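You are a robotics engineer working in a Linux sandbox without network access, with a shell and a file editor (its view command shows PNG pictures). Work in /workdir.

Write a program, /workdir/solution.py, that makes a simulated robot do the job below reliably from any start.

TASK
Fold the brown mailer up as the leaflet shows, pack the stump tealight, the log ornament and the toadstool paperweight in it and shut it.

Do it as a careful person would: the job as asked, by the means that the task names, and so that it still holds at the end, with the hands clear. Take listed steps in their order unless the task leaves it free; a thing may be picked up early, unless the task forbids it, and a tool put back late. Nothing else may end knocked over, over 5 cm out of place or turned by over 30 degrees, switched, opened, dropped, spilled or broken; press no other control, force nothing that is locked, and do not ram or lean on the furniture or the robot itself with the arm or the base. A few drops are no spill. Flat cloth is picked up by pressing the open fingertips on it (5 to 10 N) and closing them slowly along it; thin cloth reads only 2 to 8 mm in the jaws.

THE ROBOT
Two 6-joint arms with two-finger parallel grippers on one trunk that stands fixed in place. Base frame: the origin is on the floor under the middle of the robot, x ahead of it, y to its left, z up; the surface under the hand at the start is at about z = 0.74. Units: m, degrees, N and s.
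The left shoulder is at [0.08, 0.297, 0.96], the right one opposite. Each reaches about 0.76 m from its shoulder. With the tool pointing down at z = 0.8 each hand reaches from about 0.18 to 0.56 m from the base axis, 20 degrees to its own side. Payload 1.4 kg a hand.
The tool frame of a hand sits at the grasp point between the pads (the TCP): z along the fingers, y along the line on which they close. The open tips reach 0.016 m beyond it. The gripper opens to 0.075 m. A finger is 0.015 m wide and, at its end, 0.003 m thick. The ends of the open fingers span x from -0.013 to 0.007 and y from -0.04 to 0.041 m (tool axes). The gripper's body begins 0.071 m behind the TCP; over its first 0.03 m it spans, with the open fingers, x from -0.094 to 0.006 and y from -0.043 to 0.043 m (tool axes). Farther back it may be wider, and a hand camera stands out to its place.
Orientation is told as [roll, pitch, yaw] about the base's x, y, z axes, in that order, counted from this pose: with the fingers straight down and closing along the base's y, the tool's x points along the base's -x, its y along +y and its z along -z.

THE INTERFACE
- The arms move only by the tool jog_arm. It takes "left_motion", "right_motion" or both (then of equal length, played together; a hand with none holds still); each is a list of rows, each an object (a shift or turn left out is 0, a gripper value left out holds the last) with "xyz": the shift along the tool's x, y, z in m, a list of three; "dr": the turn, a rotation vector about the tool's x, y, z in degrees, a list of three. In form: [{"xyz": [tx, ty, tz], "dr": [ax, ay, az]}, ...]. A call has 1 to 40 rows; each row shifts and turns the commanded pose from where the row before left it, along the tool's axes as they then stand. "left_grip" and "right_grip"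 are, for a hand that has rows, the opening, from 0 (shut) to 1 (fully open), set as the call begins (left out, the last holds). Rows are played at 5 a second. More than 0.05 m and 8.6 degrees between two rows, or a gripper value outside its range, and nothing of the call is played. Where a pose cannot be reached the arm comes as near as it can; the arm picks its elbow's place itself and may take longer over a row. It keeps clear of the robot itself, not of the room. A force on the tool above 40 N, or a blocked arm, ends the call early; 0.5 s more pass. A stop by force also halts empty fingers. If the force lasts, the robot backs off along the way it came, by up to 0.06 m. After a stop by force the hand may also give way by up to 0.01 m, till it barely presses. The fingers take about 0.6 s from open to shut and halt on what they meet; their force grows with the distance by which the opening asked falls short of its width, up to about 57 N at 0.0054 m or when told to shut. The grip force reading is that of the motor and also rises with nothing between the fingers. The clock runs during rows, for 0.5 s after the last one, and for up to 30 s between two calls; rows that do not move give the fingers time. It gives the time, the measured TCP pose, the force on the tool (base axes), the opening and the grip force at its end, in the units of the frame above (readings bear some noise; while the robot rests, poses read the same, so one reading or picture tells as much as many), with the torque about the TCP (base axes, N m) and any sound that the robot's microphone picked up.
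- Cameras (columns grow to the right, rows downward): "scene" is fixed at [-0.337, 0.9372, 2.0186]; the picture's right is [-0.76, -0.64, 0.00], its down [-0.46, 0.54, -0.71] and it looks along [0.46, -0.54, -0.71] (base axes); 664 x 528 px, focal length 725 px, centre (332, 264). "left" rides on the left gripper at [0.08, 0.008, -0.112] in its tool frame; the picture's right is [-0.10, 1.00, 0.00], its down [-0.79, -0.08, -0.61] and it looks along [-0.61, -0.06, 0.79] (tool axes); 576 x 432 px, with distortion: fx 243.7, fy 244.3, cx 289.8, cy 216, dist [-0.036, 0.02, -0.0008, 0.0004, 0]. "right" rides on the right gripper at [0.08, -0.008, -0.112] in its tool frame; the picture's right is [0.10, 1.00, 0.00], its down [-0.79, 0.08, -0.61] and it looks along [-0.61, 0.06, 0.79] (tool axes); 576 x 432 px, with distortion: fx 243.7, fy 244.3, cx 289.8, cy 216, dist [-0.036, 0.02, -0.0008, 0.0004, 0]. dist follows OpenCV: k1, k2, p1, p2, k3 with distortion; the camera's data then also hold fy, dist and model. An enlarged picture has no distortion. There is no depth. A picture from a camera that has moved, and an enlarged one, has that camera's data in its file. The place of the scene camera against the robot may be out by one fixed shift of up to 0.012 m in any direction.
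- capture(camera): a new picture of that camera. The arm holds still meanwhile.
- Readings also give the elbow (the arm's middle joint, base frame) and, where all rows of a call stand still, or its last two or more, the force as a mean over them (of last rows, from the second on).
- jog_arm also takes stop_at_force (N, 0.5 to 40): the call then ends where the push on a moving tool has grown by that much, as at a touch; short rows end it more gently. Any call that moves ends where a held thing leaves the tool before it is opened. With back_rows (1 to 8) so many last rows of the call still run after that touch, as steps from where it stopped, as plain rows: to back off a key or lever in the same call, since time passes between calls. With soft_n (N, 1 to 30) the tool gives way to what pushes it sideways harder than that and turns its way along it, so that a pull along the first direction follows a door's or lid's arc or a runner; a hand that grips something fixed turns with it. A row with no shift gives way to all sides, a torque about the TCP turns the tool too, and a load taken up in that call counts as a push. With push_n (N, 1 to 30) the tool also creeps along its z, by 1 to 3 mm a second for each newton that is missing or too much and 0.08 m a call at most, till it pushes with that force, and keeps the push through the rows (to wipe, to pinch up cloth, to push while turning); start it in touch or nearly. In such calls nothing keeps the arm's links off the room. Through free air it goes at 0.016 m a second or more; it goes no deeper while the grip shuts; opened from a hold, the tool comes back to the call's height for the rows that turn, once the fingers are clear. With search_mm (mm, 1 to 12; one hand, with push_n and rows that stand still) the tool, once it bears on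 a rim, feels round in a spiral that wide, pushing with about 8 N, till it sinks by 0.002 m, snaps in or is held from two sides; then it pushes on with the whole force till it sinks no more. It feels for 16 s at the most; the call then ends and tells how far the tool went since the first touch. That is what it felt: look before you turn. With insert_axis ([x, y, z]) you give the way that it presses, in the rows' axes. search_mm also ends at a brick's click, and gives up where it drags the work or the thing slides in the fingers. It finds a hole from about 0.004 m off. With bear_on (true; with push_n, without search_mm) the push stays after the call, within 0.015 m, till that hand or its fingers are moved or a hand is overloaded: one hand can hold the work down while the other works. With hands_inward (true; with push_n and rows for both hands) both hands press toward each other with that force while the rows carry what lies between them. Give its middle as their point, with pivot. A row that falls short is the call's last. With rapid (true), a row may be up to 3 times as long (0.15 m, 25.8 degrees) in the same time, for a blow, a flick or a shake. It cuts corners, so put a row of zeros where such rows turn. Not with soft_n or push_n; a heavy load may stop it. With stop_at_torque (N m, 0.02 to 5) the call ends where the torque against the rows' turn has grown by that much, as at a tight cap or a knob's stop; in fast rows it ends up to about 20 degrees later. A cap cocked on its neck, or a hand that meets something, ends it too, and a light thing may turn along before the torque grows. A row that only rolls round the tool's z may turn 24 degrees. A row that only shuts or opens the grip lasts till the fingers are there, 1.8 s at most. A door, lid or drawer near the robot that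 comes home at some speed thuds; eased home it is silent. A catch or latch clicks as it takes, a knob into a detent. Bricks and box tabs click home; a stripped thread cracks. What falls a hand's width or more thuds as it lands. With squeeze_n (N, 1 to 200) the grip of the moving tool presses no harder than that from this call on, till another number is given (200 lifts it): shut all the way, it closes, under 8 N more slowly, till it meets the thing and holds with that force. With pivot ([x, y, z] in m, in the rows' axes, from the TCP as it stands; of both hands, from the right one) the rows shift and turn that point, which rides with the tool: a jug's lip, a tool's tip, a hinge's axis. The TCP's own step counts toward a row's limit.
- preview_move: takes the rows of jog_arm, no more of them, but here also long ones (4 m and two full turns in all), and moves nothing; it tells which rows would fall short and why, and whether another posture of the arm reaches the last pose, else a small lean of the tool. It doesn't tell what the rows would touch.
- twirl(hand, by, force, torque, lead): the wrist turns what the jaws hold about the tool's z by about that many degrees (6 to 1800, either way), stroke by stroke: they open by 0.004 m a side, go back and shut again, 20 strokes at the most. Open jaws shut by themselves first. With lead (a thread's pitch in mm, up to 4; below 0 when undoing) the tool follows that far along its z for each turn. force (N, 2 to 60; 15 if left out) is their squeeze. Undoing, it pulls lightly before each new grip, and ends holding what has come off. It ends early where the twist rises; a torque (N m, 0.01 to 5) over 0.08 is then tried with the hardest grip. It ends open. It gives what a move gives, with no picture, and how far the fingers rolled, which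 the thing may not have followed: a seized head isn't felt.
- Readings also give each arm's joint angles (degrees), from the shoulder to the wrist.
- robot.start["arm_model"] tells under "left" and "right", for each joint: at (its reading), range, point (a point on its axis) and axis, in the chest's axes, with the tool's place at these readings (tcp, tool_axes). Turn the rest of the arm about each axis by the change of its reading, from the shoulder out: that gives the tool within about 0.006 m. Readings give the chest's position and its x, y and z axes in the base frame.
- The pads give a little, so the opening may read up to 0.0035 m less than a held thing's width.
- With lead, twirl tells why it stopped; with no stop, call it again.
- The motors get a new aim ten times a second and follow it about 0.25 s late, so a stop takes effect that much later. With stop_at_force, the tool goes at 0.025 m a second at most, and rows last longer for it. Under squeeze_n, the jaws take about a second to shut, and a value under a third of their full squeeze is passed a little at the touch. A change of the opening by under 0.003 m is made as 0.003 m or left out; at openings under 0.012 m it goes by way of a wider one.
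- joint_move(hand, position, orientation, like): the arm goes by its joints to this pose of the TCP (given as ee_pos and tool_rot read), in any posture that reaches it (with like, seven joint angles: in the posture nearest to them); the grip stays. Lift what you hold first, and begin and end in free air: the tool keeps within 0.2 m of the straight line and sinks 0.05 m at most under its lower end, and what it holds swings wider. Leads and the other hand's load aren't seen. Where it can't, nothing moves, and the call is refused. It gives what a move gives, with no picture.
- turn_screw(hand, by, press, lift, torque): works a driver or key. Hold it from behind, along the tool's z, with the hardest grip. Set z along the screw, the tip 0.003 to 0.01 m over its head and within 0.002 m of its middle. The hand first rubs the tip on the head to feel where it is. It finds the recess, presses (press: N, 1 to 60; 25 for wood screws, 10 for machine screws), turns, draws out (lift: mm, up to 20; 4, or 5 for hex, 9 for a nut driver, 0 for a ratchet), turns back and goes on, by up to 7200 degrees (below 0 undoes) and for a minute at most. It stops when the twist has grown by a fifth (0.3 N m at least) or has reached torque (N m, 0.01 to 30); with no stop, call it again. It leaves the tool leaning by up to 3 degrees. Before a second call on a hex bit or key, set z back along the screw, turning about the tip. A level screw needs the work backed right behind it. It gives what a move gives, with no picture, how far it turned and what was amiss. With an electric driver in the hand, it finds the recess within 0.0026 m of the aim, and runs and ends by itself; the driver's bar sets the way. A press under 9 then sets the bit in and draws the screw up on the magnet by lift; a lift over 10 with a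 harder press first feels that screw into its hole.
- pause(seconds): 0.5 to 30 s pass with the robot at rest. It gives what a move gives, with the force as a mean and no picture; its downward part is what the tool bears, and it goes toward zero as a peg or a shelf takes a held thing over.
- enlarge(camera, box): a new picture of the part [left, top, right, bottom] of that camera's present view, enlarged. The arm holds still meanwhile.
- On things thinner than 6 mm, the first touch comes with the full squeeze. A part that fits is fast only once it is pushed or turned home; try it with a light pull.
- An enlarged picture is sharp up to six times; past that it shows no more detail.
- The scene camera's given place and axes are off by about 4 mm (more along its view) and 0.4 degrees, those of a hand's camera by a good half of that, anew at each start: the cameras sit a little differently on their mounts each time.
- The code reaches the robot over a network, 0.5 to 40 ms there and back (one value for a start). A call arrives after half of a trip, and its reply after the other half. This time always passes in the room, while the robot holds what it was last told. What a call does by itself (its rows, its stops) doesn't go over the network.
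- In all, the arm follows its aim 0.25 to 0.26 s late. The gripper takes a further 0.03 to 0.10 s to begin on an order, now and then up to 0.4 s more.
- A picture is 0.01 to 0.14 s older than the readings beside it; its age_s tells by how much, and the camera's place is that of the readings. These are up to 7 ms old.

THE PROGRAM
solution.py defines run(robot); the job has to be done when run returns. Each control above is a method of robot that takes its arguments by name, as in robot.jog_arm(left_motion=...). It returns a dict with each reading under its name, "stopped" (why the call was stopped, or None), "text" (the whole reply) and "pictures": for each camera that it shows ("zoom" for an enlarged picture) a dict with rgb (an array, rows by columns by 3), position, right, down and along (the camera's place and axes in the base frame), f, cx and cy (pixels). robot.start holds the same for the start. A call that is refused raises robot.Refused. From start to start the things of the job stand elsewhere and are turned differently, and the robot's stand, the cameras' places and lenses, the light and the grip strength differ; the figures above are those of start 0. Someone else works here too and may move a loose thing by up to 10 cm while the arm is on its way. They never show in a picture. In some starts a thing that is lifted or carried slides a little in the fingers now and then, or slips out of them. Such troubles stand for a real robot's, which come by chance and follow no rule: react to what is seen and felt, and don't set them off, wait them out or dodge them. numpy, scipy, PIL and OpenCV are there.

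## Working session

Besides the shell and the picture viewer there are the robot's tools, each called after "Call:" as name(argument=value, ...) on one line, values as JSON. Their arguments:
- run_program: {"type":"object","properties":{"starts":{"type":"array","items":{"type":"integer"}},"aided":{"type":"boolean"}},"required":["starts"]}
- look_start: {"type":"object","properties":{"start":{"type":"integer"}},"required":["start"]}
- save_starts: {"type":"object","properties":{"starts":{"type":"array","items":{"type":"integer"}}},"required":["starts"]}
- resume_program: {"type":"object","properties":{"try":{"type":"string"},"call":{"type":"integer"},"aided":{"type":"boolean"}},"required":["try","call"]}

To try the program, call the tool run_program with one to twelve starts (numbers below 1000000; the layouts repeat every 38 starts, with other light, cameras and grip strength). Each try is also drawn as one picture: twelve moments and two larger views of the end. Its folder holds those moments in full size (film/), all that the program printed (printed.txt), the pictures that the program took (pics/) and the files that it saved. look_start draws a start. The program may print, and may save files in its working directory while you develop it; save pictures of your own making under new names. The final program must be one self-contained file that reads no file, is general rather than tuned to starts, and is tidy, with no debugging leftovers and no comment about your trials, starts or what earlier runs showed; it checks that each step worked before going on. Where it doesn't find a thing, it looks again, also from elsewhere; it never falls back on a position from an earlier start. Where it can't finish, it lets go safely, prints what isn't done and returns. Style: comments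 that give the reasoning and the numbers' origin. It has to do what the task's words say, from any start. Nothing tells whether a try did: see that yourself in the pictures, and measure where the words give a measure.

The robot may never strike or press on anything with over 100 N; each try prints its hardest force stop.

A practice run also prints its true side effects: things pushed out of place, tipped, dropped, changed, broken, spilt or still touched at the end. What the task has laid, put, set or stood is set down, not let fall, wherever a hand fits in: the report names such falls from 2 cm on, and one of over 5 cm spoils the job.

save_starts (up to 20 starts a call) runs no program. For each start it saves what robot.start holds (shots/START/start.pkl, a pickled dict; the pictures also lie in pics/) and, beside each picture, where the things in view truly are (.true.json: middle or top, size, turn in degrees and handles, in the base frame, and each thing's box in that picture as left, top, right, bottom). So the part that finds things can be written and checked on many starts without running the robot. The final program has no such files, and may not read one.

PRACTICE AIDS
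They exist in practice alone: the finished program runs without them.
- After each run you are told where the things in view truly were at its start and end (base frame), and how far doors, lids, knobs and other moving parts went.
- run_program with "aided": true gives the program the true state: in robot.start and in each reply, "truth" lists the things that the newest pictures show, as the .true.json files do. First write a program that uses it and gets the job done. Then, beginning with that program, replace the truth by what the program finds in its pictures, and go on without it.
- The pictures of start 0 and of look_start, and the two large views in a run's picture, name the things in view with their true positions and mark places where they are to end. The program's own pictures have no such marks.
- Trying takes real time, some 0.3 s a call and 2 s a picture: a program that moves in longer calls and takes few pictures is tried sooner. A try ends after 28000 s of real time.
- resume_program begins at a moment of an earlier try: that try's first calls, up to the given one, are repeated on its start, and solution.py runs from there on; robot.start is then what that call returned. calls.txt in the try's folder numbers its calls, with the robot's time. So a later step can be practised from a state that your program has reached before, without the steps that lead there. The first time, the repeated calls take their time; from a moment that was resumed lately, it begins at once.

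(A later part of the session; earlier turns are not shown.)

Call:
run_program(starts=[6,32,2,20,17,12,4,14,23,37,18,30], aided=true)

```text
start 6: the program ran to its end; ended at 796 s after 541 calls; force stops 1, the hardest at 40 N; side effects: none; picture: runs/059_start6/film.png
truly, at the start (base frame, m): brown mailer middle [0.319, -0.148, 0.741], turned -53.0 degrees; stump tealight middle [0.359, 0.133, 0.75], turned -81.0 degrees; brown mailer inside top [0.322, -0.145, 0.743], turned -53.0 degrees; log ornament middle [0.292, 0.24, 0.75], turned -110.0 degrees; toadstool paperweight middle [0.267, -0.382, 0.75], turned 165.0 degrees; brown mailer left back ear middle [0.316, -0.008, 0.741], turned to 0.0 degrees (shut 90.0, open 0.0); brown mailer left inner wall middle [0.206, 0.003, 0.741], turned to 0.0 degrees (shut 90.0, open 0.0); brown mailer left wall top middle [0.225, -0.023, 0.741], turned to 0.0 degrees (shut 90.0, open 0.0); brown mailer left outer wall middle [0.245, -0.049, 0.741], turned to -0.0 degrees (shut 90.0, open 0.0); brown mailer right front ear middle [0.322, -0.288, 0.741], turned to -0.0 degrees (shut 90.0, open 0.0); brown mailer right outer wall middle [0.393, -0.246, 0.741], turned to -0.0 degrees (shut 90.0, open 0.0); brown mailer left lid wing middle [0.389, 0.035, 0.741], turned to 0.0 degrees (shut 90.0, open 0.0); brown mailer front wall middle [0.252, -0.198, 0.741], turned to 0.0 degrees (shut 90.0, open 0.0); brown mailer right wall top middle [0.413, -0.272, 0.741], turned to 0.0 degrees (shut 90.0, open 0.0); brown mailer right inner wall middle [0.432, -0.298, 0.741], turned to 0.0 degrees (shut 90.0, open 0.0); brown mailer right back ear middle [0.453, -0.189, 0.741], turned to 0.0 degrees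 (shut 90.0, open 0.0)
truly, at the end (base frame, m): brown mailer middle [0.421, 0.002, 0.741], turned -89.0 degrees; brown mailer right wall top middle [0.422, -0.088, 0.801], turned to 87.4 degrees (shut 90.0, open 0.0); brown mailer left wall top middle [0.42, 0.092, 0.8], turned to 92.9 degrees (shut 90.0, open 0.0); brown mailer right outer wall middle [0.422, -0.092, 0.771], turned to 89.5 degrees (shut 90.0, open 0.0); brown mailer left outer wall middle [0.42, 0.096, 0.771], turned to 89.5 degrees (shut 90.0, open 0.0); brown mailer right inner wall middle [0.422, -0.084, 0.772], turned to 91.9 degrees (shut 90.0, open 0.0); brown mailer right lid wing middle [0.423, -0.078, 0.777], turned to 95.2 degrees (shut 90.0, open 0.0); brown mailer left front ear middle [0.389, 0.092, 0.77], turned to 89.5 degrees (shut 90.0, open 0.0); brown mailer left lid wing middle [0.421, 0.082, 0.777], turned to 94.9 degrees (shut 90.0, open 0.0); brown mailer left inner wall middle [0.42, 0.088, 0.771], turned to 86.4 degrees (shut 90.0, open 0.0); brown mailer lid middle [0.422, 0.002, 0.798], turned to 91.4 degrees (shut 90.0, open 0.0); brown mailer front wall middle [0.367, 0.001, 0.771], turned to 89.2 degrees (shut 90.0, open 0.0); brown mailer tuck flap middle [0.37, 0.001, 0.77], turned to 88.2 degrees (shut 90.0, open 0.0); brown mailer back wall middle [0.475, 0.003, 0.771], turned to 91.2 degrees (shut 90.0, open 0.0); mailer leaflet middle [0.695, -0.037, 0.873], turned -96.0 degrees
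truly, parts that move: brown mailer left back ear turns from 90 (shut) to 0 (open) degrees: 0 at the start, -49.2 to 172 on the way, 89.5 at the end; brown mailer left inner wall turns from 90 (shut) to 0 (open) degrees: 0 at the start, -0.4 to 111.3 on the way, 86.4 at the end; brown mailer left wall top turns from 90 (shut) to 0 (open) degrees: 0 at the start, -3 to 98.2 on the way, 92.9 at the end; brown mailer left outer wall turns from 90 (shut) to 0 (open) degrees: -0 at the start, -0 to 92 on the way, 89.5 at the end; brown mailer right front ear turns from 90 (shut) to 0 (open) degrees: -0 at the start, -36.6 to 172 on the way, 89.5 at the end; brown mailer right outer wall turns from 90 (shut) to 0 (open) degrees: -0 at the start, -0 to 92.3 on the way, 89.5 at the end; brown mailer left lid wing turns from 90 (shut) to 0 (open) degrees: 0 at the start, 0 to 172 on the way, 94.9 at the end; brown mailer front wall turns from 90 (shut) to 0 (open) degrees: 0 at the start, -0.1 to 149.9 on the way, 89.2 at the end

start 32: the program ran to its end; ended at 666 s after 438 calls; force stops 0; side effects: none; picture: runs/059_start32/film.png
truly, at the start (base frame, m): brown mailer middle [0.447, 0.039, 0.741], turned 24.0 degrees; stump tealight middle [0.404, 0.362, 0.75], turned 43.0 degrees; brown mailer inside top [0.446, 0.042, 0.743], turned 24.0 degrees; log ornament middle [0.491, 0.398, 0.75], turned -55.0 degrees; toadstool paperweight middle [0.363, -0.155, 0.75], turned -134.0 degrees; brown mailer left inner wall middle [0.276, -0.038, 0.741], turned to -0.0 degrees (shut 90.0, open 0.0); brown mailer left wall top middle [0.305, -0.025, 0.741], turned to -0.0 degrees (shut 90.0, open 0.0); brown mailer left outer wall middle [0.335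, -0.012, 0.741], turned to -0.0 degrees (shut 90.0, open 0.0); brown mailer left front ear middle [0.377, -0.083, 0.741], turned to -0.0 degrees (shut 90.0, open 0.0); brown mailer left back ear middle [0.31, 0.067, 0.741], turned to 0.0 degrees (shut 90.0, open 0.0); brown mailer left lid wing middle [0.285, 0.148, 0.741], turned to 0.0 degrees (shut 90.0, open 0.0); brown mailer front wall middle [0.481, -0.037, 0.741], turned to -0.0 degrees (shut 90.0, open 0.0); brown mailer back wall middle [0.413, 0.115, 0.741], turned to -0.0 degrees (shut 90.0, open 0.0); brown mailer lid middle [0.379, 0.19, 0.741], turned to -0.0 degrees (shut 90.0, open 0.0); brown mailer tuck flap middle [0.347, 0.261, 0.741], turned to -0.0 degrees (shut 90.0, open 0.0); brown mailer right front ear middle [0.584, 0.01, 0.741], turned to -0.0 degrees (shut 90.0, open 0.0)
truly, at the end (base frame, m): brown mailer middle [0.435, 0.0, 0.741], turned -87.0 degrees; brown mailer right wall top middle [0.44, -0.09, 0.801], turned to 84.7 degrees (shut 90.0, open 0.0); brown mailer left wall top middle [0.431, 0.091, 0.8], turned to 92.7 degrees (shut 90.0, open 0.0); brown mailer right outer wall middle [0.44, -0.093, 0.771], turned to 89.5 degrees (shut 90.0, open 0.0); brown mailer left outer wall middle [0.431, 0.094, 0.771], turned to 89.5 degrees (shut 90.0, open 0.0); brown mailer right inner wall middle [0.439, -0.086, 0.772], turned to 94.5 degrees (shut 90.0, open 0.0); brown mailer right lid wing middle [0.44, -0.08, 0.777], turned to 94.9 degrees (shut 90.0, open 0.0); brown mailer left front ear middle [0.4, 0.089, 0.77], turned to 89.5 degrees (shut 90.0, open 0.0); brown mailer left lid wing middle [0.432, 0.081, 0.777], turned to 94.7 degrees (shut 90.0, open 0.0); brown mailer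 left inner wall middle [0.431, 0.087, 0.771], turned to 86.6 degrees (shut 90.0, open 0.0); brown mailer lid middle [0.436, 0.0, 0.798], turned to 91.4 degrees (shut 90.0, open 0.0); brown mailer front wall middle [0.381, -0.002, 0.771], turned to 89.3 degrees (shut 90.0, open 0.0); brown mailer tuck flap middle [0.384, -0.002, 0.77], turned to 88.2 degrees (shut 90.0, open 0.0); brown mailer back wall middle [0.489, 0.003, 0.771], turned to 91.1 degrees (shut 90.0, open 0.0)
truly, parts that move: brown mailer left inner wall turns from 90 (shut) to 0 (open) degrees: -0 at the start, -0 to 110.3 on the way, 86.6 at the end; brown mailer left wall top turns from 90 (shut) to 0 (open) degrees: -0 at the start, -0 to 99 on the way, 92.7 at the end; brown mailer left outer wall turns from 90 (shut) to 0 (open) degrees: -0 at the start, -0 to 96.1 on the way, 89.5 at the end; brown mailer left front ear turns from 90 (shut) to 0 (open) degrees: -0 at the start, -27.4 to 172 on the way, 89.5 at the end; brown mailer left back ear turns from 90 (shut) to 0 (open) degrees: 0 at the start, -68.6 to 172 on the way, 89.5 at the end; brown mailer left lid wing turns from 90 (shut) to 0 (open) degrees: 0 at the start, 0 to 172 on the way, 94.7 at the end; brown mailer front wall turns from 90 (shut) to 0 (open) degrees: -0 at the start, -0.1 to 147 on the way, 89.3 at the end; brown mailer back wall turns from 90 (shut) to 0 (open) degrees: -0 at the start, -0 to 158.3 on the way, 91.1 at the end

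start 2: the program ran to its end; ended at 724 s after 495 calls; force stops 0; side effects: none; picture: runs/059_start2/film.png
truly, at the start (base frame, m): brown mailer middle [0.54, -0.048, 0.741], turned 108.0 degrees; stump tealight middle [0.37, 0.099, 0.75], turned -112.0 degrees; brown mailer inside top [0.536, -0.049, 0.743], turned 108.0 degrees; log ornament middle [0.362, 0.329, 0.75], turned 146.0 degrees; toadstool paperweight middle [0.458, -0.311, 0.75], turned -72.0 degrees; brown mailer tuck flap middle [0.308, -0.123, 0.741], turned to -0.0 degrees (shut 90.0, open 0.0); brown mailer right lid wing middle [0.35, -0.001, 0.741], turned to 0.0 degrees (shut 90.0, open 0.0); brown mailer lid middle [0.382, -0.099, 0.741], turned to -0.0 degrees (shut 90.0, open 0.0); brown mailer right back ear middle [0.426, 0.035, 0.741], turned to 0.0 degrees (shut 90.0, open 0.0); brown mailer right inner wall middle [0.482, 0.131, 0.741], turned to 0.0 degrees (shut 90.0, open 0.0); brown mailer left lid wing middle [0.413, -0.198, 0.741], turned to 0.0 degrees (shut 90.0, open 0.0); brown mailer right wall top middle [0.492, 0.1, 0.741], turned to 0.0 degrees (shut 90.0, open 0.0); brown mailer right outer wall middle [0.502, 0.069, 0.741], turned to -0.0 degrees (shut 90.0, open 0.0); brown mailer back wall middle [0.46, -0.074, 0.741], turned to -0.0 degrees (shut 90.0, open 0.0); brown mailer left back ear middle [0.496, -0.182, 0.741], turned to 0.0 degrees (shut 90.0, open 0.0); brown mailer right front ear middle [0.583, 0.085, 0.741], turned to -0.0 degrees (shut 90.0, open 0.0)
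truly, at the end (base frame, m): brown mailer middle [0.435, -0.006, 0.741], turned -90.0 degrees; brown mailer left wall top middle [0.435, 0.084, 0.801], turned to 89.6 degrees (shut 90.0, open 0.0); brown mailer right wall top middle [0.435, -0.096, 0.8], turned to 92.2 degrees (shut 90.0, open 0.0); brown mailer left outer wall middle [0.435, 0.088, 0.771], turned to 89.5 degrees (shut 90.0, open 0.0); brown mailer left front ear middle [0.404, 0.084, 0.77], turned to 89.5 degrees (shut 90.0, open 0.0); brown mailer right outer wall middle [0.435, -0.1, 0.771], turned to 89.5 degrees (shut 90.0, open 0.0); brown mailer right front ear middle [0.404, -0.096, 0.77], turned to 89.5 degrees (shut 90.0, open 0.0); brown mailer left inner wall middle [0.435, 0.08, 0.772], turned to 89.8 degrees (shut 90.0, open 0.0); brown mailer left lid wing middle [0.436, 0.074, 0.777], turned to 95.1 degrees (shut 90.0, open 0.0); brown mailer right lid wing middle [0.436, -0.086, 0.777], turned to 94.9 degrees (shut 90.0, open 0.0); brown mailer right inner wall middle [0.435, -0.092, 0.771], turned to 87.1 degrees (shut 90.0, open 0.0); brown mailer lid middle [0.435, -0.006, 0.798], turned to 91.4 degrees (shut 90.0, open 0.0); brown mailer front wall middle [0.381, -0.006, 0.771], turned to 89.2 degrees (shut 90.0, open 0.0); brown mailer tuck flap middle [0.384, -0.006, 0.77], turned to 88.2 degrees (shut 90.0, open 0.0); brown mailer back wall middle [0.488, -0.006, 0.771], turned to 91.1 degrees (shut 90.0, open 0.0)
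truly, parts that move: brown mailer tuck flap turns from 90 (shut) to 0 (open) degrees: -0 at the start, -0.6 to 128.3 on the way, 88.2 at the end; brown mailer right lid wing turns from 90 (shut) to 0 (open) degrees: 0 at the start, 0 to 172 on the way, 94.9 at the end; brown mailer lid turns from 90 (shut) to 0 (open) degrees: -0 at the start, -39 to 91.4 on the way, 91.4 at the end; brown mailer right back ear turns from 90 (shut) to 0 (open) degrees: 0 at the start, -53.1 to 165.3 on the way, 89.5 at the end; brown mailer right inner wall turns from 90 (shut) to 0 (open) degrees: 0 at the start, 0 to 110.6 on the way, 87.1 at the end; brown mailer left lid wing turns from 90 (shut) to 0 (open) degrees: 0 at the start, 0 to 172 on the way, 95.1 at the end; brown mailer right wall top turns from 90 (shut) to 0 (open) degrees: 0 at the start, 0 to 99.1 on the way, 92.2 at the end; brown mailer right outer wall turns from 90 (shut) to 0 (open) degrees: -0 at the start, -0.1 to 96.8 on the way, 89.5 at the end

start 20: the program ran to its end; ended at 741 s after 498 calls; force stops 0; side effects: none; picture: runs/059_start20/film.png
truly, at the start (base frame, m): brown mailer middle [0.405, 0.087, 0.741], turned -84.0 degrees; stump tealight middle [0.617, 0.336, 0.75], turned -89.0 degrees; brown mailer inside top [0.409, 0.088, 0.743], turned -84.0 degrees; log ornament middle [0.492, 0.313, 0.75], turned 100.0 degrees; toadstool paperweight middle [0.406, -0.281, 0.75], turned 74.0 degrees; brown mailer right front ear middle [0.336, -0.035, 0.741], turned to -0.0 degrees (shut 90.0, open 0.0); brown mailer left front ear middle [0.311, 0.191, 0.741], turned to -0.0 degrees (shut 90.0, open 0.0); brown mailer left outer wall middle [0.391, 0.21,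 0.741], turned to -0.0 degrees (shut 90.0, open 0.0); brown mailer left wall top middle [0.388, 0.242, 0.741], turned to 0.0 degrees (shut 90.0, open 0.0); brown mailer left inner wall middle [0.384, 0.274, 0.741], turned to 0.0 degrees (shut 90.0, open 0.0); brown mailer front wall middle [0.322, 0.078, 0.741], turned to 0.0 degrees (shut 90.0, open 0.0); brown mailer right outer wall middle [0.418, -0.035, 0.741], turned to -0.0 degrees (shut 90.0, open 0.0); brown mailer right wall top middle [0.422, -0.068, 0.741], turned to 0.0 degrees (shut 90.0, open 0.0); brown mailer left back ear middle [0.474, 0.209, 0.741], turned to 0.0 degrees (shut 90.0, open 0.0); brown mailer right inner wall middle [0.425, -0.1, 0.741], turned to 0.0 degrees (shut 90.0, open 0.0); brown mailer back wall middle [0.488, 0.096, 0.741], turned to -0.0 degrees (shut 90.0, open 0.0)
truly, at the end (base frame, m): brown mailer middle [0.439, -0.01, 0.741], turned -89.0 degrees; brown mailer right wall top middle [0.44, -0.101, 0.801], turned to 85.6 degrees (shut 90.0, open 0.0); brown mailer left wall top middle [0.438, 0.08, 0.801], turned to 89.2 degrees (shut 90.0, open 0.0); brown mailer right outer wall middle [0.44, -0.104, 0.771], turned to 89.5 degrees (shut 90.0, open 0.0); brown mailer left outer wall middle [0.438, 0.083, 0.771], turned to 89.5 degrees (shut 90.0, open 0.0); brown mailer left front ear middle [0.407, 0.079, 0.77], turned to 89.5 degrees (shut 90.0, open 0.0); brown mailer right inner wall middle [0.44, -0.097, 0.772], turned to 93.6 degrees (shut 90.0, open 0.0); brown mailer right lid wing middle [0.441, -0.09, 0.777], turned to 95.1 degrees (shut 90.0, open 0.0); brown mailer left inner wall middle [0.438, 0.076, 0.772], turned to 90.1 degrees (shut 90.0, open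 0.0); brown mailer left lid wing middle [0.439, 0.07, 0.777], turned to 94.8 degrees (shut 90.0, open 0.0); brown mailer lid middle [0.439, -0.01, 0.798], turned to 91.3 degrees (shut 90.0, open 0.0); brown mailer front wall middle [0.385, -0.011, 0.771], turned to 89.2 degrees (shut 90.0, open 0.0); brown mailer tuck flap middle [0.388, -0.011, 0.77], turned to 88.2 degrees (shut 90.0, open 0.0); brown mailer back wall middle [0.492, -0.01, 0.771], turned to 91.2 degrees (shut 90.0, open 0.0); mailer leaflet middle [0.8, 0.096, 0.873], turned -90.0 degrees
truly, parts that move: brown mailer right front ear turns from 90 (shut) to 0 (open) degrees: -0 at the start, -34.8 to 172 on the way, 89.5 at the end; brown mailer left front ear turns from 90 (shut) to 0 (open) degrees: -0 at the start, -34.8 to 172 on the way, 89.5 at the end; brown mailer left outer wall turns from 90 (shut) to 0 (open) degrees: -0 at the start, -0 to 96.3 on the way, 89.5 at the end; brown mailer left wall top turns from 90 (shut) to 0 (open) degrees: 0 at the start, 0 to 99.1 on the way, 89.2 at the end; brown mailer left inner wall turns from 90 (shut) to 0 (open) degrees: 0 at the start, 0 to 111.6 on the way, 90.1 at the end; brown mailer front wall turns from 90 (shut) to 0 (open) degrees: 0 at the start, -0.1 to 149.2 on the way, 89.2 at the end; brown mailer right outer wall turns from 90 (shut) to 0 (open) degrees: -0 at the start, -0 to 96.8 on the way, 89.5 at the end; brown mailer right wall top turns from 90 (shut) to 0 (open) degrees: 0 at the start, 0 to 94.9 on the way, 85.6 at the end

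start 17: the program ran to its end; ended at 746 s after 518 calls; force stops 0; side effects: none; picture: runs/059_start17/film.png
truly, at the start (base frame, m): brown mailer middle [0.407, 0.131, 0.741], turned 176.0 degrees; stump tealight middle [0.396, 0.418, 0.75], turned 46.0 degrees; brown mailer inside top [0.407, 0.127, 0.743], turned 176.0 degrees; log ornament middle [0.639, 0.258, 0.75], turned -26.0 degrees; toadstool paperweight middle [0.38, -0.246, 0.75], turned -32.0 degrees; brown mailer right lid wing middle [0.293, -0.028, 0.741], turned to 0.0 degrees (shut 90.0, open 0.0); brown mailer right back ear middle [0.288, 0.056, 0.741], turned to 0.0 degrees (shut 90.0, open 0.0); brown mailer lid middle [0.396, -0.035, 0.741], turned to -0.0 degrees (shut 90.0, open 0.0); brown mailer right front ear middle [0.3, 0.22, 0.741], turned to -0.0 degrees (shut 90.0, open 0.0); brown mailer back wall middle [0.402, 0.047, 0.741], turned to -0.0 degrees (shut 90.0, open 0.0); brown mailer right outer wall middle [0.285, 0.139, 0.741], turned to -0.0 degrees (shut 90.0, open 0.0); brown mailer right wall top middle [0.252, 0.141, 0.741], turned to -0.0 degrees (shut 90.0, open 0.0); brown mailer tuck flap middle [0.391, -0.113, 0.741], turned to -0.0 degrees (shut 90.0, open 0.0); brown mailer right inner wall middle [0.22, 0.143, 0.741], turned to -0.0 degrees (shut 90.0, open 0.0); brown mailer front wall middle [0.413, 0.214, 0.741], turned to 0.0 degrees (shut 90.0, open 0.0); brown mailer left lid wing middle [0.499, -0.042, 0.741], turned to 0.0 degrees (shut 90.0, open 0.0)
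truly, at the end (base frame, m): brown mailer left wall top middle [0.432, 0.089, 0.8], turned to 92.5 degrees (shut 90.0, open 0.0); brown mailer right wall top middle [0.427, -0.091, 0.801], turned to 84.9 degrees (shut 90.0, open 0.0); brown mailer left outer wall middle [0.432, 0.092, 0.771], turned to 89.5 degrees (shut 90.0, open 0.0); brown mailer right outer wall middle [0.427, -0.095, 0.771], turned to 89.5 degrees (shut 90.0, open 0.0); brown mailer right front ear middle [0.396, -0.09, 0.77], turned to 89.5 degrees (shut 90.0, open 0.0); brown mailer left lid wing middle [0.433, 0.079, 0.777], turned to 94.8 degrees (shut 90.0, open 0.0); brown mailer left inner wall middle [0.432, 0.085, 0.771], turned to 86.8 degrees (shut 90.0, open 0.0); brown mailer right inner wall middle [0.427, -0.088, 0.772], turned to 94.3 degrees (shut 90.0, open 0.0); brown mailer right lid wing middle [0.428, -0.081, 0.777], turned to 94.5 degrees (shut 90.0, open 0.0); brown mailer lid middle [0.43, -0.001, 0.798], turned to 91.4 degrees (shut 90.0, open 0.0); brown mailer front wall middle [0.375, 0.0, 0.771], turned to 89.3 degrees (shut 90.0, open 0.0); brown mailer tuck flap middle [0.378, 0.0, 0.77], turned to 88.2 degrees (shut 90.0, open 0.0); brown mailer back wall middle [0.483, -0.003, 0.771], turned to 91.1 degrees (shut 90.0, open 0.0); mailer leaflet middle [0.808, 0.08, 0.873], turned -93.0 degrees; resin scale middle [0.43, -0.67, 0.887], turned -90.0 degrees
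truly, parts that move: brown mailer right lid wing turns from 90 (shut) to 0 (open) degrees: 0 at the start, 0 to 172 on the way, 94.5 at the end; brown mailer right back ear turns from 90 (shut) to 0 (open) degrees: 0 at the start, -54.7 to 161.5 on the way, 89.5 at the end; brown mailer lid turns from 90 (shut) to 0 (open) degrees: -0 at the start, -33.7 to 91.4 on the way, 91.4 at the end; brown mailer right front ear turns from 90 (shut) to 0 (open) degrees: -0 at the start, -28.7 to 172 on the way, 89.5 at the end; brown mailer back wall turns from 90 (shut) to 0 (open) degrees: -0 at the start, -0.1 to 154.1 on the way, 91.1 at the end; brown mailer right outer wall turns from 90 (shut) to 0 (open) degrees: -0 at the start, -0 to 94.8 on the way, 89.5 at the end; brown mailer right wall top turns from 90 (shut) to 0 (open) degrees: -0 at the start, -0 to 88.4 on the way, 84.9 at the end; brown mailer tuck flap turns from 90 (shut) to 0 (open) degrees: -0 at the start, -0.5 to 123.9 on the way, 88.2 at the end

start 12: the program ran to its end; ended at 721 s after 475 calls; force stops 0; side effects: none; picture: runs/059_start12/film.png
truly, at the start (base frame, m): brown mailer middle [0.416, -0.058, 0.741], turned 55.0 degrees; stump tealight middle [0.376, 0.252, 0.75], turned -164.0 degrees; brown mailer inside top [0.413, -0.055, 0.743], turned 55.0 degrees; log ornament middle [0.497, 0.338, 0.75], turned 62.0 degrees; toadstool paperweight middle [0.51, -0.246, 0.75], turned -157.0 degrees; brown mailer right lid wing middle [0.339, 0.122, 0.741], turned to 0.0 degrees (shut 90.0, open 0.0); brown mailer tuck flap middle [0.216, 0.081, 0.741], turned to -0.0 degrees (shut 90.0, open 0.0); brown mailer lid middle [0.281, 0.037, 0.741], turned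 to -0.0 degrees (shut 90.0, open 0.0); brown mailer right back ear middle [0.414, 0.082, 0.741], turned to 0.0 degrees (shut 90.0, open 0.0); brown mailer back wall middle [0.348, -0.01, 0.741], turned to -0.0 degrees (shut 90.0, open 0.0); brown mailer right outer wall middle [0.487, 0.043, 0.741], turned to -0.0 degrees (shut 90.0, open 0.0); brown mailer left lid wing middle [0.221, -0.048, 0.741], turned to 0.0 degrees (shut 90.0, open 0.0); brown mailer right wall top middle [0.505, 0.07, 0.741], turned to 0.0 degrees (shut 90.0, open 0.0); brown mailer left inner wall middle [0.309, -0.212, 0.741], turned to 0.0 degrees (shut 90.0, open 0.0); brown mailer right inner wall middle [0.524, 0.097, 0.741], turned to 0.0 degrees (shut 90.0, open 0.0); resin scale middle [0.38, -0.77, 0.887], turned -90.0 degrees
truly, at the end (base frame, m): brown mailer right wall top middle [0.423, -0.096, 0.801], turned to 82.6 degrees (shut 90.0, open 0.0); brown mailer left wall top middle [0.425, 0.085, 0.8], turned to 92.6 degrees (shut 90.0, open 0.0); brown mailer left outer wall middle [0.425, 0.088, 0.771], turned to 89.5 degrees (shut 90.0, open 0.0); brown mailer right outer wall middle [0.423, -0.099, 0.771], turned to 89.6 degrees (shut 90.0, open 0.0); brown mailer right front ear middle [0.392, -0.095, 0.77], turned to 89.5 degrees (shut 90.0, open 0.0); brown mailer right inner wall middle [0.423, -0.092, 0.772], turned to 96.6 degrees (shut 90.0, open 0.0); brown mailer left lid wing middle [0.425, 0.075, 0.777], turned to 94.7 degrees (shut 90.0, open 0.0); brown mailer left inner wall middle [0.425, 0.081, 0.771], turned to 86.7 degrees (shut 90.0, open 0.0); brown mailer right lid wing middle [0.424, -0.086, 0.777], turned to 94.8 degrees (shut 90.0, open 0.0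); brown mailer lid middle [0.424, -0.006, 0.798], turned to 91.4 degrees (shut 90.0, open 0.0); brown mailer front wall middle [0.369, -0.005, 0.771], turned to 89.3 degrees (shut 90.0, open 0.0); brown mailer tuck flap middle [0.372, -0.005, 0.77], turned to 88.1 degrees (shut 90.0, open 0.0); brown mailer back wall middle [0.477, -0.006, 0.771], turned to 91.1 degrees (shut 90.0, open 0.0); mailer leaflet middle [0.729, -0.052, 0.873], turned -82.0 degrees
truly, parts that move: brown mailer right lid wing turns from 90 (shut) to 0 (open) degrees: 0 at the start, 0 to 172 on the way, 94.8 at the end; brown mailer tuck flap turns from 90 (shut) to 0 (open) degrees: -0 at the start, -0.2 to 126.6 on the way, 88.1 at the end; brown mailer lid turns from 90 (shut) to 0 (open) degrees: -0 at the start, -37.2 to 91.4 on the way, 91.4 at the end; brown mailer right back ear turns from 90 (shut) to 0 (open) degrees: 0 at the start, -28.8 to 168.5 on the way, 89.5 at the end; brown mailer back wall turns from 90 (shut) to 0 (open) degrees: -0 at the start, -0 to 147.5 on the way, 91.1 at the end; brown mailer right outer wall turns from 90 (shut) to 0 (open) degrees: -0 at the start, -0 to 92.6 on the way, 89.6 at the end; brown mailer left lid wing turns from 90 (shut) to 0 (open) degrees: 0 at the start, 0 to 172 on the way, 94.7 at the end; brown mailer right wall top turns from 90 (shut) to 0 (open) degrees: 0 at the start, 0 to 84.6 on the way, 82.6 at the end

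start 4: the program ran to its end; ended at 275 s after 219 calls; force stops 0; side effects: none; picture: runs/059_start4/film.png
truly, at the start (base frame, m): brown mailer middle [0.323, 0.085, 0.741], turned -30.0 degrees; stump tealight middle [0.328, 0.381, 0.75], turned 111.0 degrees; brown mailer inside top [0.325, 0.088, 0.743], turned -30.0 degrees; log ornament middle [0.242, 0.309, 0.75], turned 117.0 degrees; toadstool paperweight middle [0.321, -0.295, 0.75], turned -4.0 degrees; brown mailer left lid wing middle [0.317, 0.28, 0.741], turned to 0.0 degrees (shut 90.0, open 0.0); brown mailer front wall middle [0.281, 0.013, 0.741], turned to 0.0 degrees (shut 90.0, open 0.0); brown mailer left back ear middle [0.266, 0.213, 0.741], turned to 0.0 degrees (shut 90.0, open 0.0); brown mailer lid middle [0.406, 0.227, 0.741], turned to -0.0 degrees (shut 90.0, open 0.0); brown mailer right front ear middle [0.38, -0.044, 0.741], turned to -0.0 degrees (shut 90.0, open 0.0); brown mailer back wall middle [0.365, 0.157, 0.741], turned to -0.0 degrees (shut 90.0, open 0.0); brown mailer left front ear middle [0.183, 0.071, 0.741], turned to -0.0 degrees (shut 90.0, open 0.0); brown mailer left outer wall middle [0.217, 0.147, 0.741], turned to -0.0 degrees (shut 90.0, open 0.0); brown mailer tuck flap middle [0.446, 0.295, 0.741], turned to -0.0 degrees (shut 90.0, open 0.0); brown mailer left wall top middle [0.188, 0.163, 0.741], turned to -0.0 degrees (shut 90.0, open 0.0); brown mailer right outer wall middle [0.429, 0.023, 0.741], turned to -0.0 degrees (shut 90.0, open 0.0)
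truly, at the end (base frame, m): brown mailer middle [0.343, -0.013, 0.741], turned -3.0 degrees; stump tealight middle [0.328, 0.381, 0.75], turned 111.0 degrees; brown mailer inside top [0.343, -0.009, 0.743], turned -3.0 degrees; log ornament middle [0.419, 0.421, 0.75], turned 117.0 degrees; toadstool paperweight middle [0.375, -0.356, 0.75], turned -5.0 degrees; brown mailer tuck flap middle [0.348, 0.087, 0.925], turned to 0.5 degrees (shut 90.0, open 0.0); brown mailer lid middle [0.347, 0.068, 0.85], turned to -0.6 degrees (shut 90.0, open 0.0); brown mailer left lid wing middle [0.244, 0.073, 0.85], turned to 0.2 degrees (shut 90.0, open 0.0); brown mailer right lid wing middle [0.45, 0.063, 0.85], turned to 0.1 degrees (shut 90.0, open 0.0); brown mailer back wall middle [0.346, 0.048, 0.77], turned to 76.1 degrees (shut 90.0, open 0.0); brown mailer front wall middle [0.34, -0.094, 0.752], turned to 21.3 degrees (shut 90.0, open 0.0); brown mailer left back ear middle [0.235, 0.062, 0.766], turned to -24.7 degrees (shut 90.0, open 0.0); brown mailer left front ear middle [0.226, -0.088, 0.752], turned to 0.0 degrees (shut 90.0, open 0.0); brown mailer right front ear middle [0.453, -0.098, 0.752], turned to -0.0 degrees (shut 90.0, open 0.0); brown mailer right back ear middle [0.458, 0.052, 0.766], turned to -24.7 degrees (shut 90.0, open 0.0); brown mailer left outer wall middle [0.22, -0.007, 0.742], turned to 0.4 degrees (shut 90.0, open 0.0)
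truly, parts that move: brown mailer left lid wing turns from 90 (shut) to 0 (open) degrees: 0 at the start, 0 to 0.2 on the way, 0.2 at the end; brown mailer front wall turns from 90 (shut) to 0 (open) degrees: 0 at the start, -0.1 to 49.6 on the way, 21.3 at the end; brown mailer left back ear turns from 90 (shut) to 0 (open) degrees: 0 at the start, -55.3 to 0.2 on the way, -24.7 at the end; brown mailer lid turns from 90 (shut) to 0 (open) degrees: -0 at the start, -13 to 1.1 on the way, -0.6 at the end; brown mailer right front ear turns from 90 (shut) to 0 (open) degrees: -0 at the start, -0 to -0 on the way, -0 at the end; brown mailer back wall turns from 90 (shut) to 0 (open) degrees: -0 at the start, -0 to 154.3 on the way, 76.1 at the end; brown mailer left front ear turns from 90 (shut) to 0 (open) degrees: -0 at the start, -0 to -0 on the way, 0 at the end; brown mailer left outer wall turns from 90 (shut) to 0 (open) degrees: -0 at the start, -0 to 1.8 on the way, 0.4 at the end
FAILED fold the front wall up

start 14: the program ran to its end; ended at 778 s after 516 calls; force stops 1, the hardest at 40 N; side effects: none; picture: runs/059_start14/film.png
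truly, at the start (base frame, m): brown mailer middle [0.548, 0.044, 0.741], turned 70.0 degrees; stump tealight middle [0.544, 0.369, 0.75], turned -152.0 degrees; brown mailer inside top [0.544, 0.046, 0.743], turned 70.0 degrees; log ornament middle [0.372, 0.307, 0.75], turned 126.0 degrees; toadstool paperweight middle [0.481, -0.236, 0.75], turned 169.0 degrees; brown mailer right lid wing middle [0.427, 0.198, 0.741], turned to 0.0 degrees (shut 90.0, open 0.0); brown mailer left lid wing middle [0.357, 0.003, 0.741], turned to 0.0 degrees (shut 90.0, open 0.0); brown mailer tuck flap middle [0.319, 0.126, 0.741], turned to -0.0 degrees (shut 90.0, open 0.0); brown mailer lid middle [0.392, 0.1, 0.741], turned to -0.0 degrees (shut 90.0, open 0.0); brown mailer right back ear middle [0.509, 0.179, 0.741], turned to 0.0 degrees (shut 90.0, open 0.0); brown mailer left back ear middle [0.433, -0.035, 0.741], turned to 0.0 degrees (shut 90.0, open 0.0); brown mailer back wall middle [0.469, 0.072, 0.741], turned to -0.0 degrees (shut 90.0, open 0.0); brown mailer left inner wall middle [0.485, -0.133, 0.741], turned to 0.0 degrees (shut 90.0, open 0.0); brown mailer left wall top middle [0.496, -0.103, 0.741], turned to 0.0 degrees (shut 90.0, open 0.0); brown mailer right outer wall middle [0.59, 0.16, 0.741], turned to -0.0 degrees (shut 90.0, open 0.0); brown mailer left outer wall middle [0.507, -0.072, 0.741], turned to -0.0 degrees (shut 90.0, open 0.0)
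truly, at the end (base frame, m): brown mailer middle [0.442, -0.011, 0.741], turned -91.0 degrees; brown mailer right wall top middle [0.441, -0.102, 0.801], turned to 82.7 degrees (shut 90.0, open 0.0); brown mailer left wall top middle [0.443, 0.079, 0.801], turned to 89.9 degrees (shut 90.0, open 0.0); brown mailer right outer wall middle [0.441, -0.105, 0.771], turned to 89.6 degrees (shut 90.0, open 0.0); brown mailer right front ear middle [0.41, -0.101, 0.77], turned to 89.5 degrees (shut 90.0, open 0.0); brown mailer left outer wall middle [0.443, 0.082, 0.771], turned to 89.5 degrees (shut 90.0, open 0.0); brown mailer right inner wall middle [0.441, -0.098, 0.772], turned to 96.6 degrees (shut 90.0, open 0.0); brown mailer right lid wing middle [0.442, -0.091, 0.777], turned to 96.3 degrees (shut 90.0, open 0.0); brown mailer left inner wall middle [0.443, 0.075, 0.772], turned to 89.4 degrees (shut 90.0, open 0.0); brown mailer left lid wing middle [0.444, 0.069, 0.777], turned to 94.6 degrees (shut 90.0, open 0.0); brown mailer lid middle [0.442, -0.012, 0.798], turned to 91.4 degrees (shut 90.0, open 0.0); brown mailer front wall middle [0.387, -0.011, 0.771], turned to 89.3 degrees (shut 90.0, open 0.0); brown mailer tuck flap middle [0.39, -0.011, 0.77], turned to 88.2 degrees (shut 90.0, open 0.0); brown mailer back wall middle [0.495, -0.012, 0.771], turned to 91.1 degrees (shut 90.0, open 0.0)
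truly, parts that move: brown mailer right lid wing turns from 90 (shut) to 0 (open) degrees: 0 at the start, 0 to 172 on the way, 96.3 at the end; brown mailer left lid wing turns from 90 (shut) to 0 (open) degrees: 0 at the start, 0 to 172 on the way, 94.6 at the end; brown mailer tuck flap turns from 90 (shut) to 0 (open) degrees: -0 at the start, -0.3 to 124.2 on the way, 88.2 at the end; brown mailer lid turns from 90 (shut) to 0 (open) degrees: -0 at the start, -33.8 to 91.4 on the way, 91.4 at the end; brown mailer right back ear turns from 90 (shut) to 0 (open) degrees: 0 at the start, -50.4 to 162.1 on the way, 89.5 at the end; brown mailer left back ear turns from 90 (shut) to 0 (open) degrees: 0 at the start, -50.4 to 172 on the way, 89.5 at the end; brown mailer back wall turns from 90 (shut) to 0 (open) degrees: -0 at the start, -0.1 to 153.2 on the way, 91.1 at the end; brown mailer left inner wall turns from 90 (shut) to 0 (open) degrees: 0 at the start, 0 to 114.6 on the way, 89.4 at the end

start 23: the program ran to its end; ended at 674 s after 450 calls; force stops 0; side effects: none; picture: runs/059_start23/film.png
truly, at the start (base frame, m): brown mailer middle [0.426, 0.035, 0.741], turned 128.0 degrees; stump tealight middle [0.337, 0.428, 0.75], turned -67.0 degrees; brown mailer inside top [0.423, 0.033, 0.743], turned 128.0 degrees; log ornament middle [0.417, 0.252, 0.75], turned -47.0 degrees; toadstool paperweight middle [0.31, -0.329, 0.75], turned 170.0 degrees; brown mailer right inner wall middle [0.309, 0.183, 0.741], turned to 0.0 degrees (shut 90.0, open 0.0); brown mailer right front ear middle [0.42, 0.175, 0.741], turned to -0.0 degrees (shut 90.0, open 0.0); brown mailer right wall top middle [0.329, 0.157, 0.741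], turned to 0.0 degrees (shut 90.0, open 0.0); brown mailer right outer wall middle [0.35, 0.132, 0.741], turned to -0.0 degrees (shut 90.0, open 0.0); brown mailer right back ear middle [0.291, 0.073, 0.741], turned to 0.0 degrees (shut 90.0, open 0.0); brown mailer front wall middle [0.491, 0.087, 0.741], turned to 0.0 degrees (shut 90.0, open 0.0); brown mailer back wall middle [0.361, -0.017, 0.741], turned to -0.0 degrees (shut 90.0, open 0.0); brown mailer right lid wing middle [0.232, 0.013, 0.741], turned to 0.0 degrees (shut 90.0, open 0.0); resin scale middle [0.38, -0.77, 0.887], turned -90.0 degrees; brown mailer left lid wing middle [0.361, -0.149, 0.741], turned to 0.0 degrees (shut 90.0, open 0.0); brown mailer tuck flap middle [0.235, -0.116, 0.741], turned to -0.0 degrees (shut 90.0, open 0.0)
truly, at the end (base frame, m): brown mailer middle [0.432, -0.003, 0.741], turned -90.0 degrees; brown mailer right wall top middle [0.432, -0.093, 0.801], turned to 83.8 degrees (shut 90.0, open 0.0); brown mailer left wall top middle [0.432, 0.087, 0.8], turned to 91.8 degrees (shut 90.0, open 0.0); brown mailer right outer wall middle [0.432, -0.097, 0.771], turned to 89.6 degrees (shut 90.0, open 0.0); brown mailer left outer wall middle [0.432, 0.09, 0.771], turned to 89.5 degrees (shut 90.0, open 0.0); brown mailer right front ear middle [0.402, -0.093, 0.77], turned to 89.5 degrees (shut 90.0, open 0.0); brown mailer left front ear middle [0.402, 0.087, 0.77], turned to 89.5 degrees (shut 90.0, open 0.0); brown mailer right inner wall middle [0.432, -0.089, 0.772], turned to 95.4 degrees (shut 90.0, open 0.0); brown mailer right lid wing middle [0.433, -0.083, 0.777], turned to 94.9 degrees (shut 90.0, open 0.0); brown mailer left lid wing middle [0.433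, 0.077, 0.777], turned to 95.1 degrees (shut 90.0, open 0.0); brown mailer left inner wall middle [0.432, 0.083, 0.771], turned to 87.5 degrees (shut 90.0, open 0.0); brown mailer lid middle [0.433, -0.003, 0.798], turned to 91.4 degrees (shut 90.0, open 0.0); brown mailer front wall middle [0.378, -0.003, 0.771], turned to 89.3 degrees (shut 90.0, open 0.0); brown mailer tuck flap middle [0.381, -0.003, 0.77], turned to 88.2 degrees (shut 90.0, open 0.0); brown mailer back wall middle [0.486, -0.003, 0.771], turned to 91.1 degrees (shut 90.0, open 0.0); mailer leaflet middle [0.765, -0.041, 0.873], turned -91.0 degrees
truly, parts that move: brown mailer right inner wall turns from 90 (shut) to 0 (open) degrees: 0 at the start, 0 to 111.4 on the way, 95.4 at the end; brown mailer right front ear turns from 90 (shut) to 0 (open) degrees: -0 at the start, -30.2 to 172 on the way, 89.5 at the end; brown mailer right wall top turns from 90 (shut) to 0 (open) degrees: 0 at the start, 0 to 88.5 on the way, 83.8 at the end; brown mailer right outer wall turns from 90 (shut) to 0 (open) degrees: -0 at the start, -0 to 95.5 on the way, 89.6 at the end; brown mailer right back ear turns from 90 (shut) to 0 (open) degrees: 0 at the start, -52.1 to 162.3 on the way, 89.5 at the end; brown mailer front wall turns from 90 (shut) to 0 (open) degrees: 0 at the start, -0.1 to 147.9 on the way, 89.3 at the end; brown mailer back wall turns from 90 (shut) to 0 (open) degrees: -0 at the start, -0 to 153.4 on the way, 91.1 at the end; brown mailer right lid wing turns from 90 (shut) to 0 (open) degrees: 0 at the start, 0 to 172 on the way, 94.9 at the end

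start 37: the program ran to its end; ended at 744 s after 508 calls; force stops 0; side effects: none; picture: runs/059_start37/film.png
truly, at the start (base frame, m): brown mailer middle [0.472, 0.135, 0.741], turned -149.0 degrees; stump tealight middle [0.623, 0.387, 0.75], turned -166.0 degrees; brown mailer inside top [0.474, 0.131, 0.743], turned -149.0 degrees; log ornament middle [0.358, 0.314, 0.75], turned -39.0 degrees; toadstool paperweight middle [0.476, -0.168, 0.75], turned -41.0 degrees; brown mailer right inner wall middle [0.311, 0.038, 0.741], turned to 0.0 degrees (shut 90.0, open 0.0); brown mailer right front ear middle [0.333, 0.147, 0.741], turned to -0.0 degrees (shut 90.0, open 0.0); brown mailer right wall top middle [0.339, 0.055, 0.741], turned to 0.0 degrees (shut 90.0, open 0.0); brown mailer front wall middle [0.43, 0.206, 0.741], turned to 0.0 degrees (shut 90.0, open 0.0); brown mailer right outer wall middle [0.367, 0.072, 0.741], turned to -0.0 degrees (shut 90.0, open 0.0); brown mailer right back ear middle [0.417, 0.006, 0.741], turned to 0.0 degrees (shut 90.0, open 0.0); brown mailer left front ear middle [0.528, 0.263, 0.741], turned to -0.0 degrees (shut 90.0, open 0.0); brown mailer right lid wing middle [0.468, -0.061, 0.741], turned to 0.0 degrees (shut 90.0, open 0.0); brown mailer back wall middle [0.515, 0.063, 0.741], turned to -0.0 degrees (shut 90.0, open 0.0); brown mailer left outer wall middle [0.578, 0.198, 0.741], turned to -0.0 degrees (shut 90.0, open 0.0); brown mailer lid middle [0.557, -0.007, 0.741], turned to -0.0 degrees (shut 90.0, open 0.0)
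truly, at the end (base frame, m): brown mailer left wall top middle [0.426, 0.097, 0.801], turned to 88.5 degrees (shut 90.0, open 0.0); brown mailer right wall top middle [0.426, -0.084, 0.801], turned to 87.5 degrees (shut 90.0, open 0.0); brown mailer left outer wall middle [0.426, 0.1, 0.771], turned to 89.5 degrees (shut 90.0, open 0.0); brown mailer right outer wall middle [0.426, -0.087, 0.771], turned to 89.5 degrees (shut 90.0, open 0.0); brown mailer left inner wall middle [0.426, 0.093, 0.772], turned to 90.8 degrees (shut 90.0, open 0.0); brown mailer left lid wing middle [0.427, 0.087, 0.777], turned to 94.6 degrees (shut 90.0, open 0.0); brown mailer right inner wall middle [0.426, -0.08, 0.772], turned to 91.8 degrees (shut 90.0, open 0.0); brown mailer right lid wing middle [0.427, -0.073, 0.777], turned to 95.5 degrees (shut 90.0, open 0.0); brown mailer lid middle [0.427, 0.007, 0.798], turned to 91.5 degrees (shut 90.0, open 0.0); brown mailer front wall middle [0.372, 0.007, 0.771], turned to 89.3 degrees (shut 90.0, open 0.0); brown mailer tuck flap middle [0.375, 0.007, 0.77], turned to 88.1 degrees (shut 90.0, open 0.0); brown mailer back wall middle [0.48, 0.007, 0.771], turned to 91.1 degrees (shut 90.0, open 0.0)
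truly, parts that move: brown mailer right inner wall turns from 90 (shut) to 0 (open) degrees: 0 at the start, 0 to 111.7 on the way, 91.8 at the end; brown mailer right front ear turns from 90 (shut) to 0 (open) degrees: -0 at the start, -21.3 to 172 on the way, 89.5 at the end; brown mailer right wall top turns from 90 (shut) to 0 (open) degrees: 0 at the start, 0 to 88.5 on the way, 87.5 at the end; brown mailer front wall turns from 90 (shut) to 0 (open) degrees: 0 at the start, -0.1 to 144.8 on the way, 89.3 at the end; brown mailer right outer wall turns from 90 (shut) to 0 (open) degrees: -0 at the start, -0 to 95.4 on the way, 89.5 at the end; brown mailer right back ear turns from 90 (shut) to 0 (open) degrees: 0 at the start, -51.7 to 160.7 on the way, 89.5 at the end; brown mailer left front ear turns from 90 (shut) to 0 (open) degrees: -0 at the start, -21.3 to 172 on the way, 89.5 at the end; brown mailer right lid wing turns from 90 (shut) to 0 (open) degrees: 0 at the start, 0 to 172 on the way, 95.5 at the end
FAILED shut the lid

start 18: the program ran to its end; ended at 46 s after 56 calls; force stops 0; side effects: none; picture: runs/059_start18/film.png
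truly, at the start (base frame, m): brown mailer middle [0.336, 0.093, 0.741], turned -68.0 degrees; stump tealight middle [0.264, 0.384, 0.75], turned 44.0 degrees; brown mailer inside top [0.34, 0.095, 0.743], turned -68.0 degrees; log ornament middle [0.285, 0.511, 0.75], turned -51.0 degrees; toadstool paperweight middle [0.238, -0.148, 0.75], turned 179.0 degrees; brown mailer front wall middle [0.259, 0.062, 0.741], turned to -0.0 degrees (shut 90.0, open 0.0); brown mailer right front ear middle [0.302, -0.043, 0.741], turned to -0.0 degrees (shut 90.0, open 0.0); brown mailer left inner wall middle [0.265, 0.268, 0.741], turned to 0.0 degrees (shut 90.0, open 0.0); brown mailer right outer wall middle [0.382, -0.021, 0.741], turned to -0.0 degrees (shut 90.0, open 0.0); brown mailer left front ear middle [0.217, 0.168, 0.741], turned to -0.0 degrees (shut 90.0, open 0.0); brown mailer left wall top middle [0.278, 0.238, 0.741], turned to 0.0 degrees (shut 90.0, open 0.0); brown mailer left back ear middle [0.37, 0.229, 0.741], turned to 0.0 degrees (shut 90.0, open 0.0); brown mailer right wall top middle [0.394, -0.051, 0.741], turned to 0.0 degrees (shut 90.0, open 0.0); brown mailer left outer wall middle [0.29, 0.207, 0.741], turned to -0.0 degrees (shut 90.0, open 0.0); brown mailer back wall middle [0.414, 0.125, 0.741], turned to -0.0 degrees (shut 90.0, open 0.0); brown mailer left lid wing middle [0.451, 0.252, 0.741], turned to 0.0 degrees (shut 90.0, open 0.0)
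truly, at the end (base frame, m): brown mailer middle [0.336, 0.093, 0.741], turned -68.0 degrees; stump tealight middle [0.264, 0.384, 0.75], turned 44.0 degrees; brown mailer inside top [0.34, 0.095, 0.743], turned -68.0 degrees; log ornament middle [0.285, 0.511, 0.75], turned -51.0 degrees; toadstool paperweight middle [0.238, -0.148, 0.75], turned 179.0 degrees; brown mailer left back ear middle [0.37, 0.229, 0.741], turned to 0.0 degrees (shut 90.0, open 0.0); brown mailer left inner wall middle [0.265, 0.268, 0.741], turned to 0.0 degrees (shut 90.0, open 0.0); brown mailer left wall top middle [0.278, 0.238, 0.741], turned to 0.0 degrees (shut 90.0, open 0.0); brown mailer left outer wall middle [0.29, 0.207, 0.741], turned to -0.0 degrees (shut 90.0, open 0.0); brown mailer left lid wing middle [0.451, 0.252, 0.741], turned to 0.0 degrees (shut 90.0, open 0.0); brown mailer right inner wall middle [0.406, -0.081, 0.741], turned to 0.0 degrees (shut 90.0, open 0.0); brown mailer right wall top middle [0.394, -0.051, 0.741], turned to 0.0 degrees (shut 90.0, open 0.0); brown mailer right front ear middle [0.302, -0.043, 0.741], turned to -0.0 degrees (shut 90.0, open 0.0); brown mailer right outer wall middle [0.382, -0.021, 0.741], turned to -0.0 degrees (shut 90.0, open 0.0); brown mailer left front ear middle [0.217, 0.168, 0.741], turned to -0.0 degrees (shut 90.0, open 0.0); brown mailer back wall middle [0.414, 0.125, 0.741], turned to -0.0 degrees (shut 90.0, open 0.0)
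truly, parts that move: brown mailer front wall turns from 90 (shut) to 0 (open) degrees: -0 at the start, -0 to -0 on the way, -0 at the end; brown mailer right front ear turns from 90 (shut) to 0 (open) degrees: -0 at the start, -0 to -0 on the way, -0 at the end; brown mailer left inner wall turns from 90 (shut) to 0 (open) degrees: 0 at the start, 0 to 0 on the way, 0 at the end; brown mailer right outer wall turns from 90 (shut) to 0 (open) degrees: -0 at the start, -0 to -0 on the way, -0 at the end; brown mailer left front ear turns from 90 (shut) to 0 (open) degrees: -0 at the start, -0 to -0 on the way, -0 at the end; brown mailer left wall top turns from 90 (shut) to 0 (open) degrees: 0 at the start, 0 to 0 on the way, 0 at the end; brown mailer left back ear turns from 90 (shut) to 0 (open) degrees: 0 at the start, 0 to 0 on the way, 0 at the end; brown mailer right wall top turns from 90 (shut) to 0 (open) degrees: 0 at the start, 0 to 0 on the way, 0 at the end
FAILED find room for the toadstool paperweight

start 30: the program ran to its end; ended at 670 s after 456 calls; force stops 1, the hardest at 40 N; side effects: none; picture: runs/059_start30/film.png
truly, at the start (base frame, m): brown mailer middle [0.455, 0.011, 0.741], turned -68.0 degrees; stump tealight middle [0.458, 0.375, 0.75], turned 141.0 degrees; brown mailer inside top [0.459, 0.012, 0.743], turned -68.0 degrees; log ornament middle [0.628, 0.319, 0.75], turned 9.0 degrees; toadstool paperweight middle [0.419, -0.224, 0.75], turned 82.0 degrees; brown mailer left inner wall middle [0.386, 0.185, 0.741], turned to 0.0 degrees (shut 90.0, open 0.0); brown mailer front wall middle [0.378, -0.02, 0.741], turned to 0.0 degrees (shut 90.0, open 0.0); brown mailer left wall top middle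 [0.398, 0.155, 0.741], turned to 0.0 degrees (shut 90.0, open 0.0); brown mailer right front ear middle [0.421, -0.125, 0.741], turned to -0.0 degrees (shut 90.0, open 0.0); brown mailer left outer wall middle [0.41, 0.125, 0.741], turned to -0.0 degrees (shut 90.0, open 0.0); brown mailer left back ear middle [0.49, 0.146, 0.741], turned to 0.0 degrees (shut 90.0, open 0.0); brown mailer left front ear middle [0.337, 0.086, 0.741], turned to -0.0 degrees (shut 90.0, open 0.0); brown mailer right outer wall middle [0.5, -0.104, 0.741], turned to -0.0 degrees (shut 90.0, open 0.0); brown mailer right wall top middle [0.513, -0.134, 0.741], turned to 0.0 degrees (shut 90.0, open 0.0); brown mailer left lid wing middle [0.571, 0.168, 0.741], turned to 0.0 degrees (shut 90.0, open 0.0); brown mailer right inner wall middle [0.524, -0.164, 0.741], turned to 0.0 degrees (shut 90.0, open 0.0)
truly, at the end (base frame, m): brown mailer middle [0.435, -0.004, 0.741], turned -90.0 degrees; brown mailer right wall top middle [0.435, -0.094, 0.801], turned to 85.6 degrees (shut 90.0, open 0.0); brown mailer left wall top middle [0.434, 0.087, 0.8], turned to 91.7 degrees (shut 90.0, open 0.0); brown mailer left outer wall middle [0.434, 0.09, 0.771], turned to 89.5 degrees (shut 90.0, open 0.0); brown mailer right outer wall middle [0.435, -0.097, 0.771], turned to 89.5 degrees (shut 90.0, open 0.0); brown mailer left front ear middle [0.404, 0.086, 0.77], turned to 89.5 degrees (shut 90.0, open 0.0); brown mailer right inner wall middle [0.435, -0.09, 0.772], turned to 93.7 degrees (shut 90.0, open 0.0); brown mailer right lid wing middle [0.436, -0.084, 0.777], turned to 94.4 degrees (shut 90.0, open 0.0); brown mailer left inner wall middle [0.434, 0.083, 0.771], turned to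 87.6 degrees (shut 90.0, open 0.0); brown mailer left lid wing middle [0.435, 0.077, 0.777], turned to 94.9 degrees (shut 90.0, open 0.0); brown mailer lid middle [0.435, -0.004, 0.798], turned to 91.4 degrees (shut 90.0, open 0.0); brown mailer front wall middle [0.38, -0.004, 0.771], turned to 89.3 degrees (shut 90.0, open 0.0); brown mailer tuck flap middle [0.383, -0.004, 0.77], turned to 88.1 degrees (shut 90.0, open 0.0); brown mailer back wall middle [0.488, -0.003, 0.771], turned to 91.1 degrees (shut 90.0, open 0.0)
truly, parts that move: brown mailer left inner wall turns from 90 (shut) to 0 (open) degrees: 0 at the start, 0 to 111.2 on the way, 87.6 at the end; brown mailer front wall turns from 90 (shut) to 0 (open) degrees: 0 at the start, -0.1 to 146 on the way, 89.3 at the end; brown mailer left wall top turns from 90 (shut) to 0 (open) degrees: 0 at the start, 0 to 98.6 on the way, 91.7 at the end; brown mailer right front ear turns from 90 (shut) to 0 (open) degrees: -0 at the start, -23.8 to 172 on the way, 89.5 at the end; brown mailer left outer wall turns from 90 (shut) to 0 (open) degrees: -0 at the start, -0 to 95.6 on the way, 89.5 at the end; brown mailer left back ear turns from 90 (shut) to 0 (open) degrees: 0 at the start, -51.5 to 172 on the way, 89.5 at the end; brown mailer left front ear turns from 90 (shut) to 0 (open) degrees: -0 at the start, -23.8 to 172 on the way, 89.5 at the end; brown mailer right outer wall turns from 90 (shut) to 0 (open) degrees: -0 at the start, -0 to 96.8 on the way, 89.5 at the end
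```

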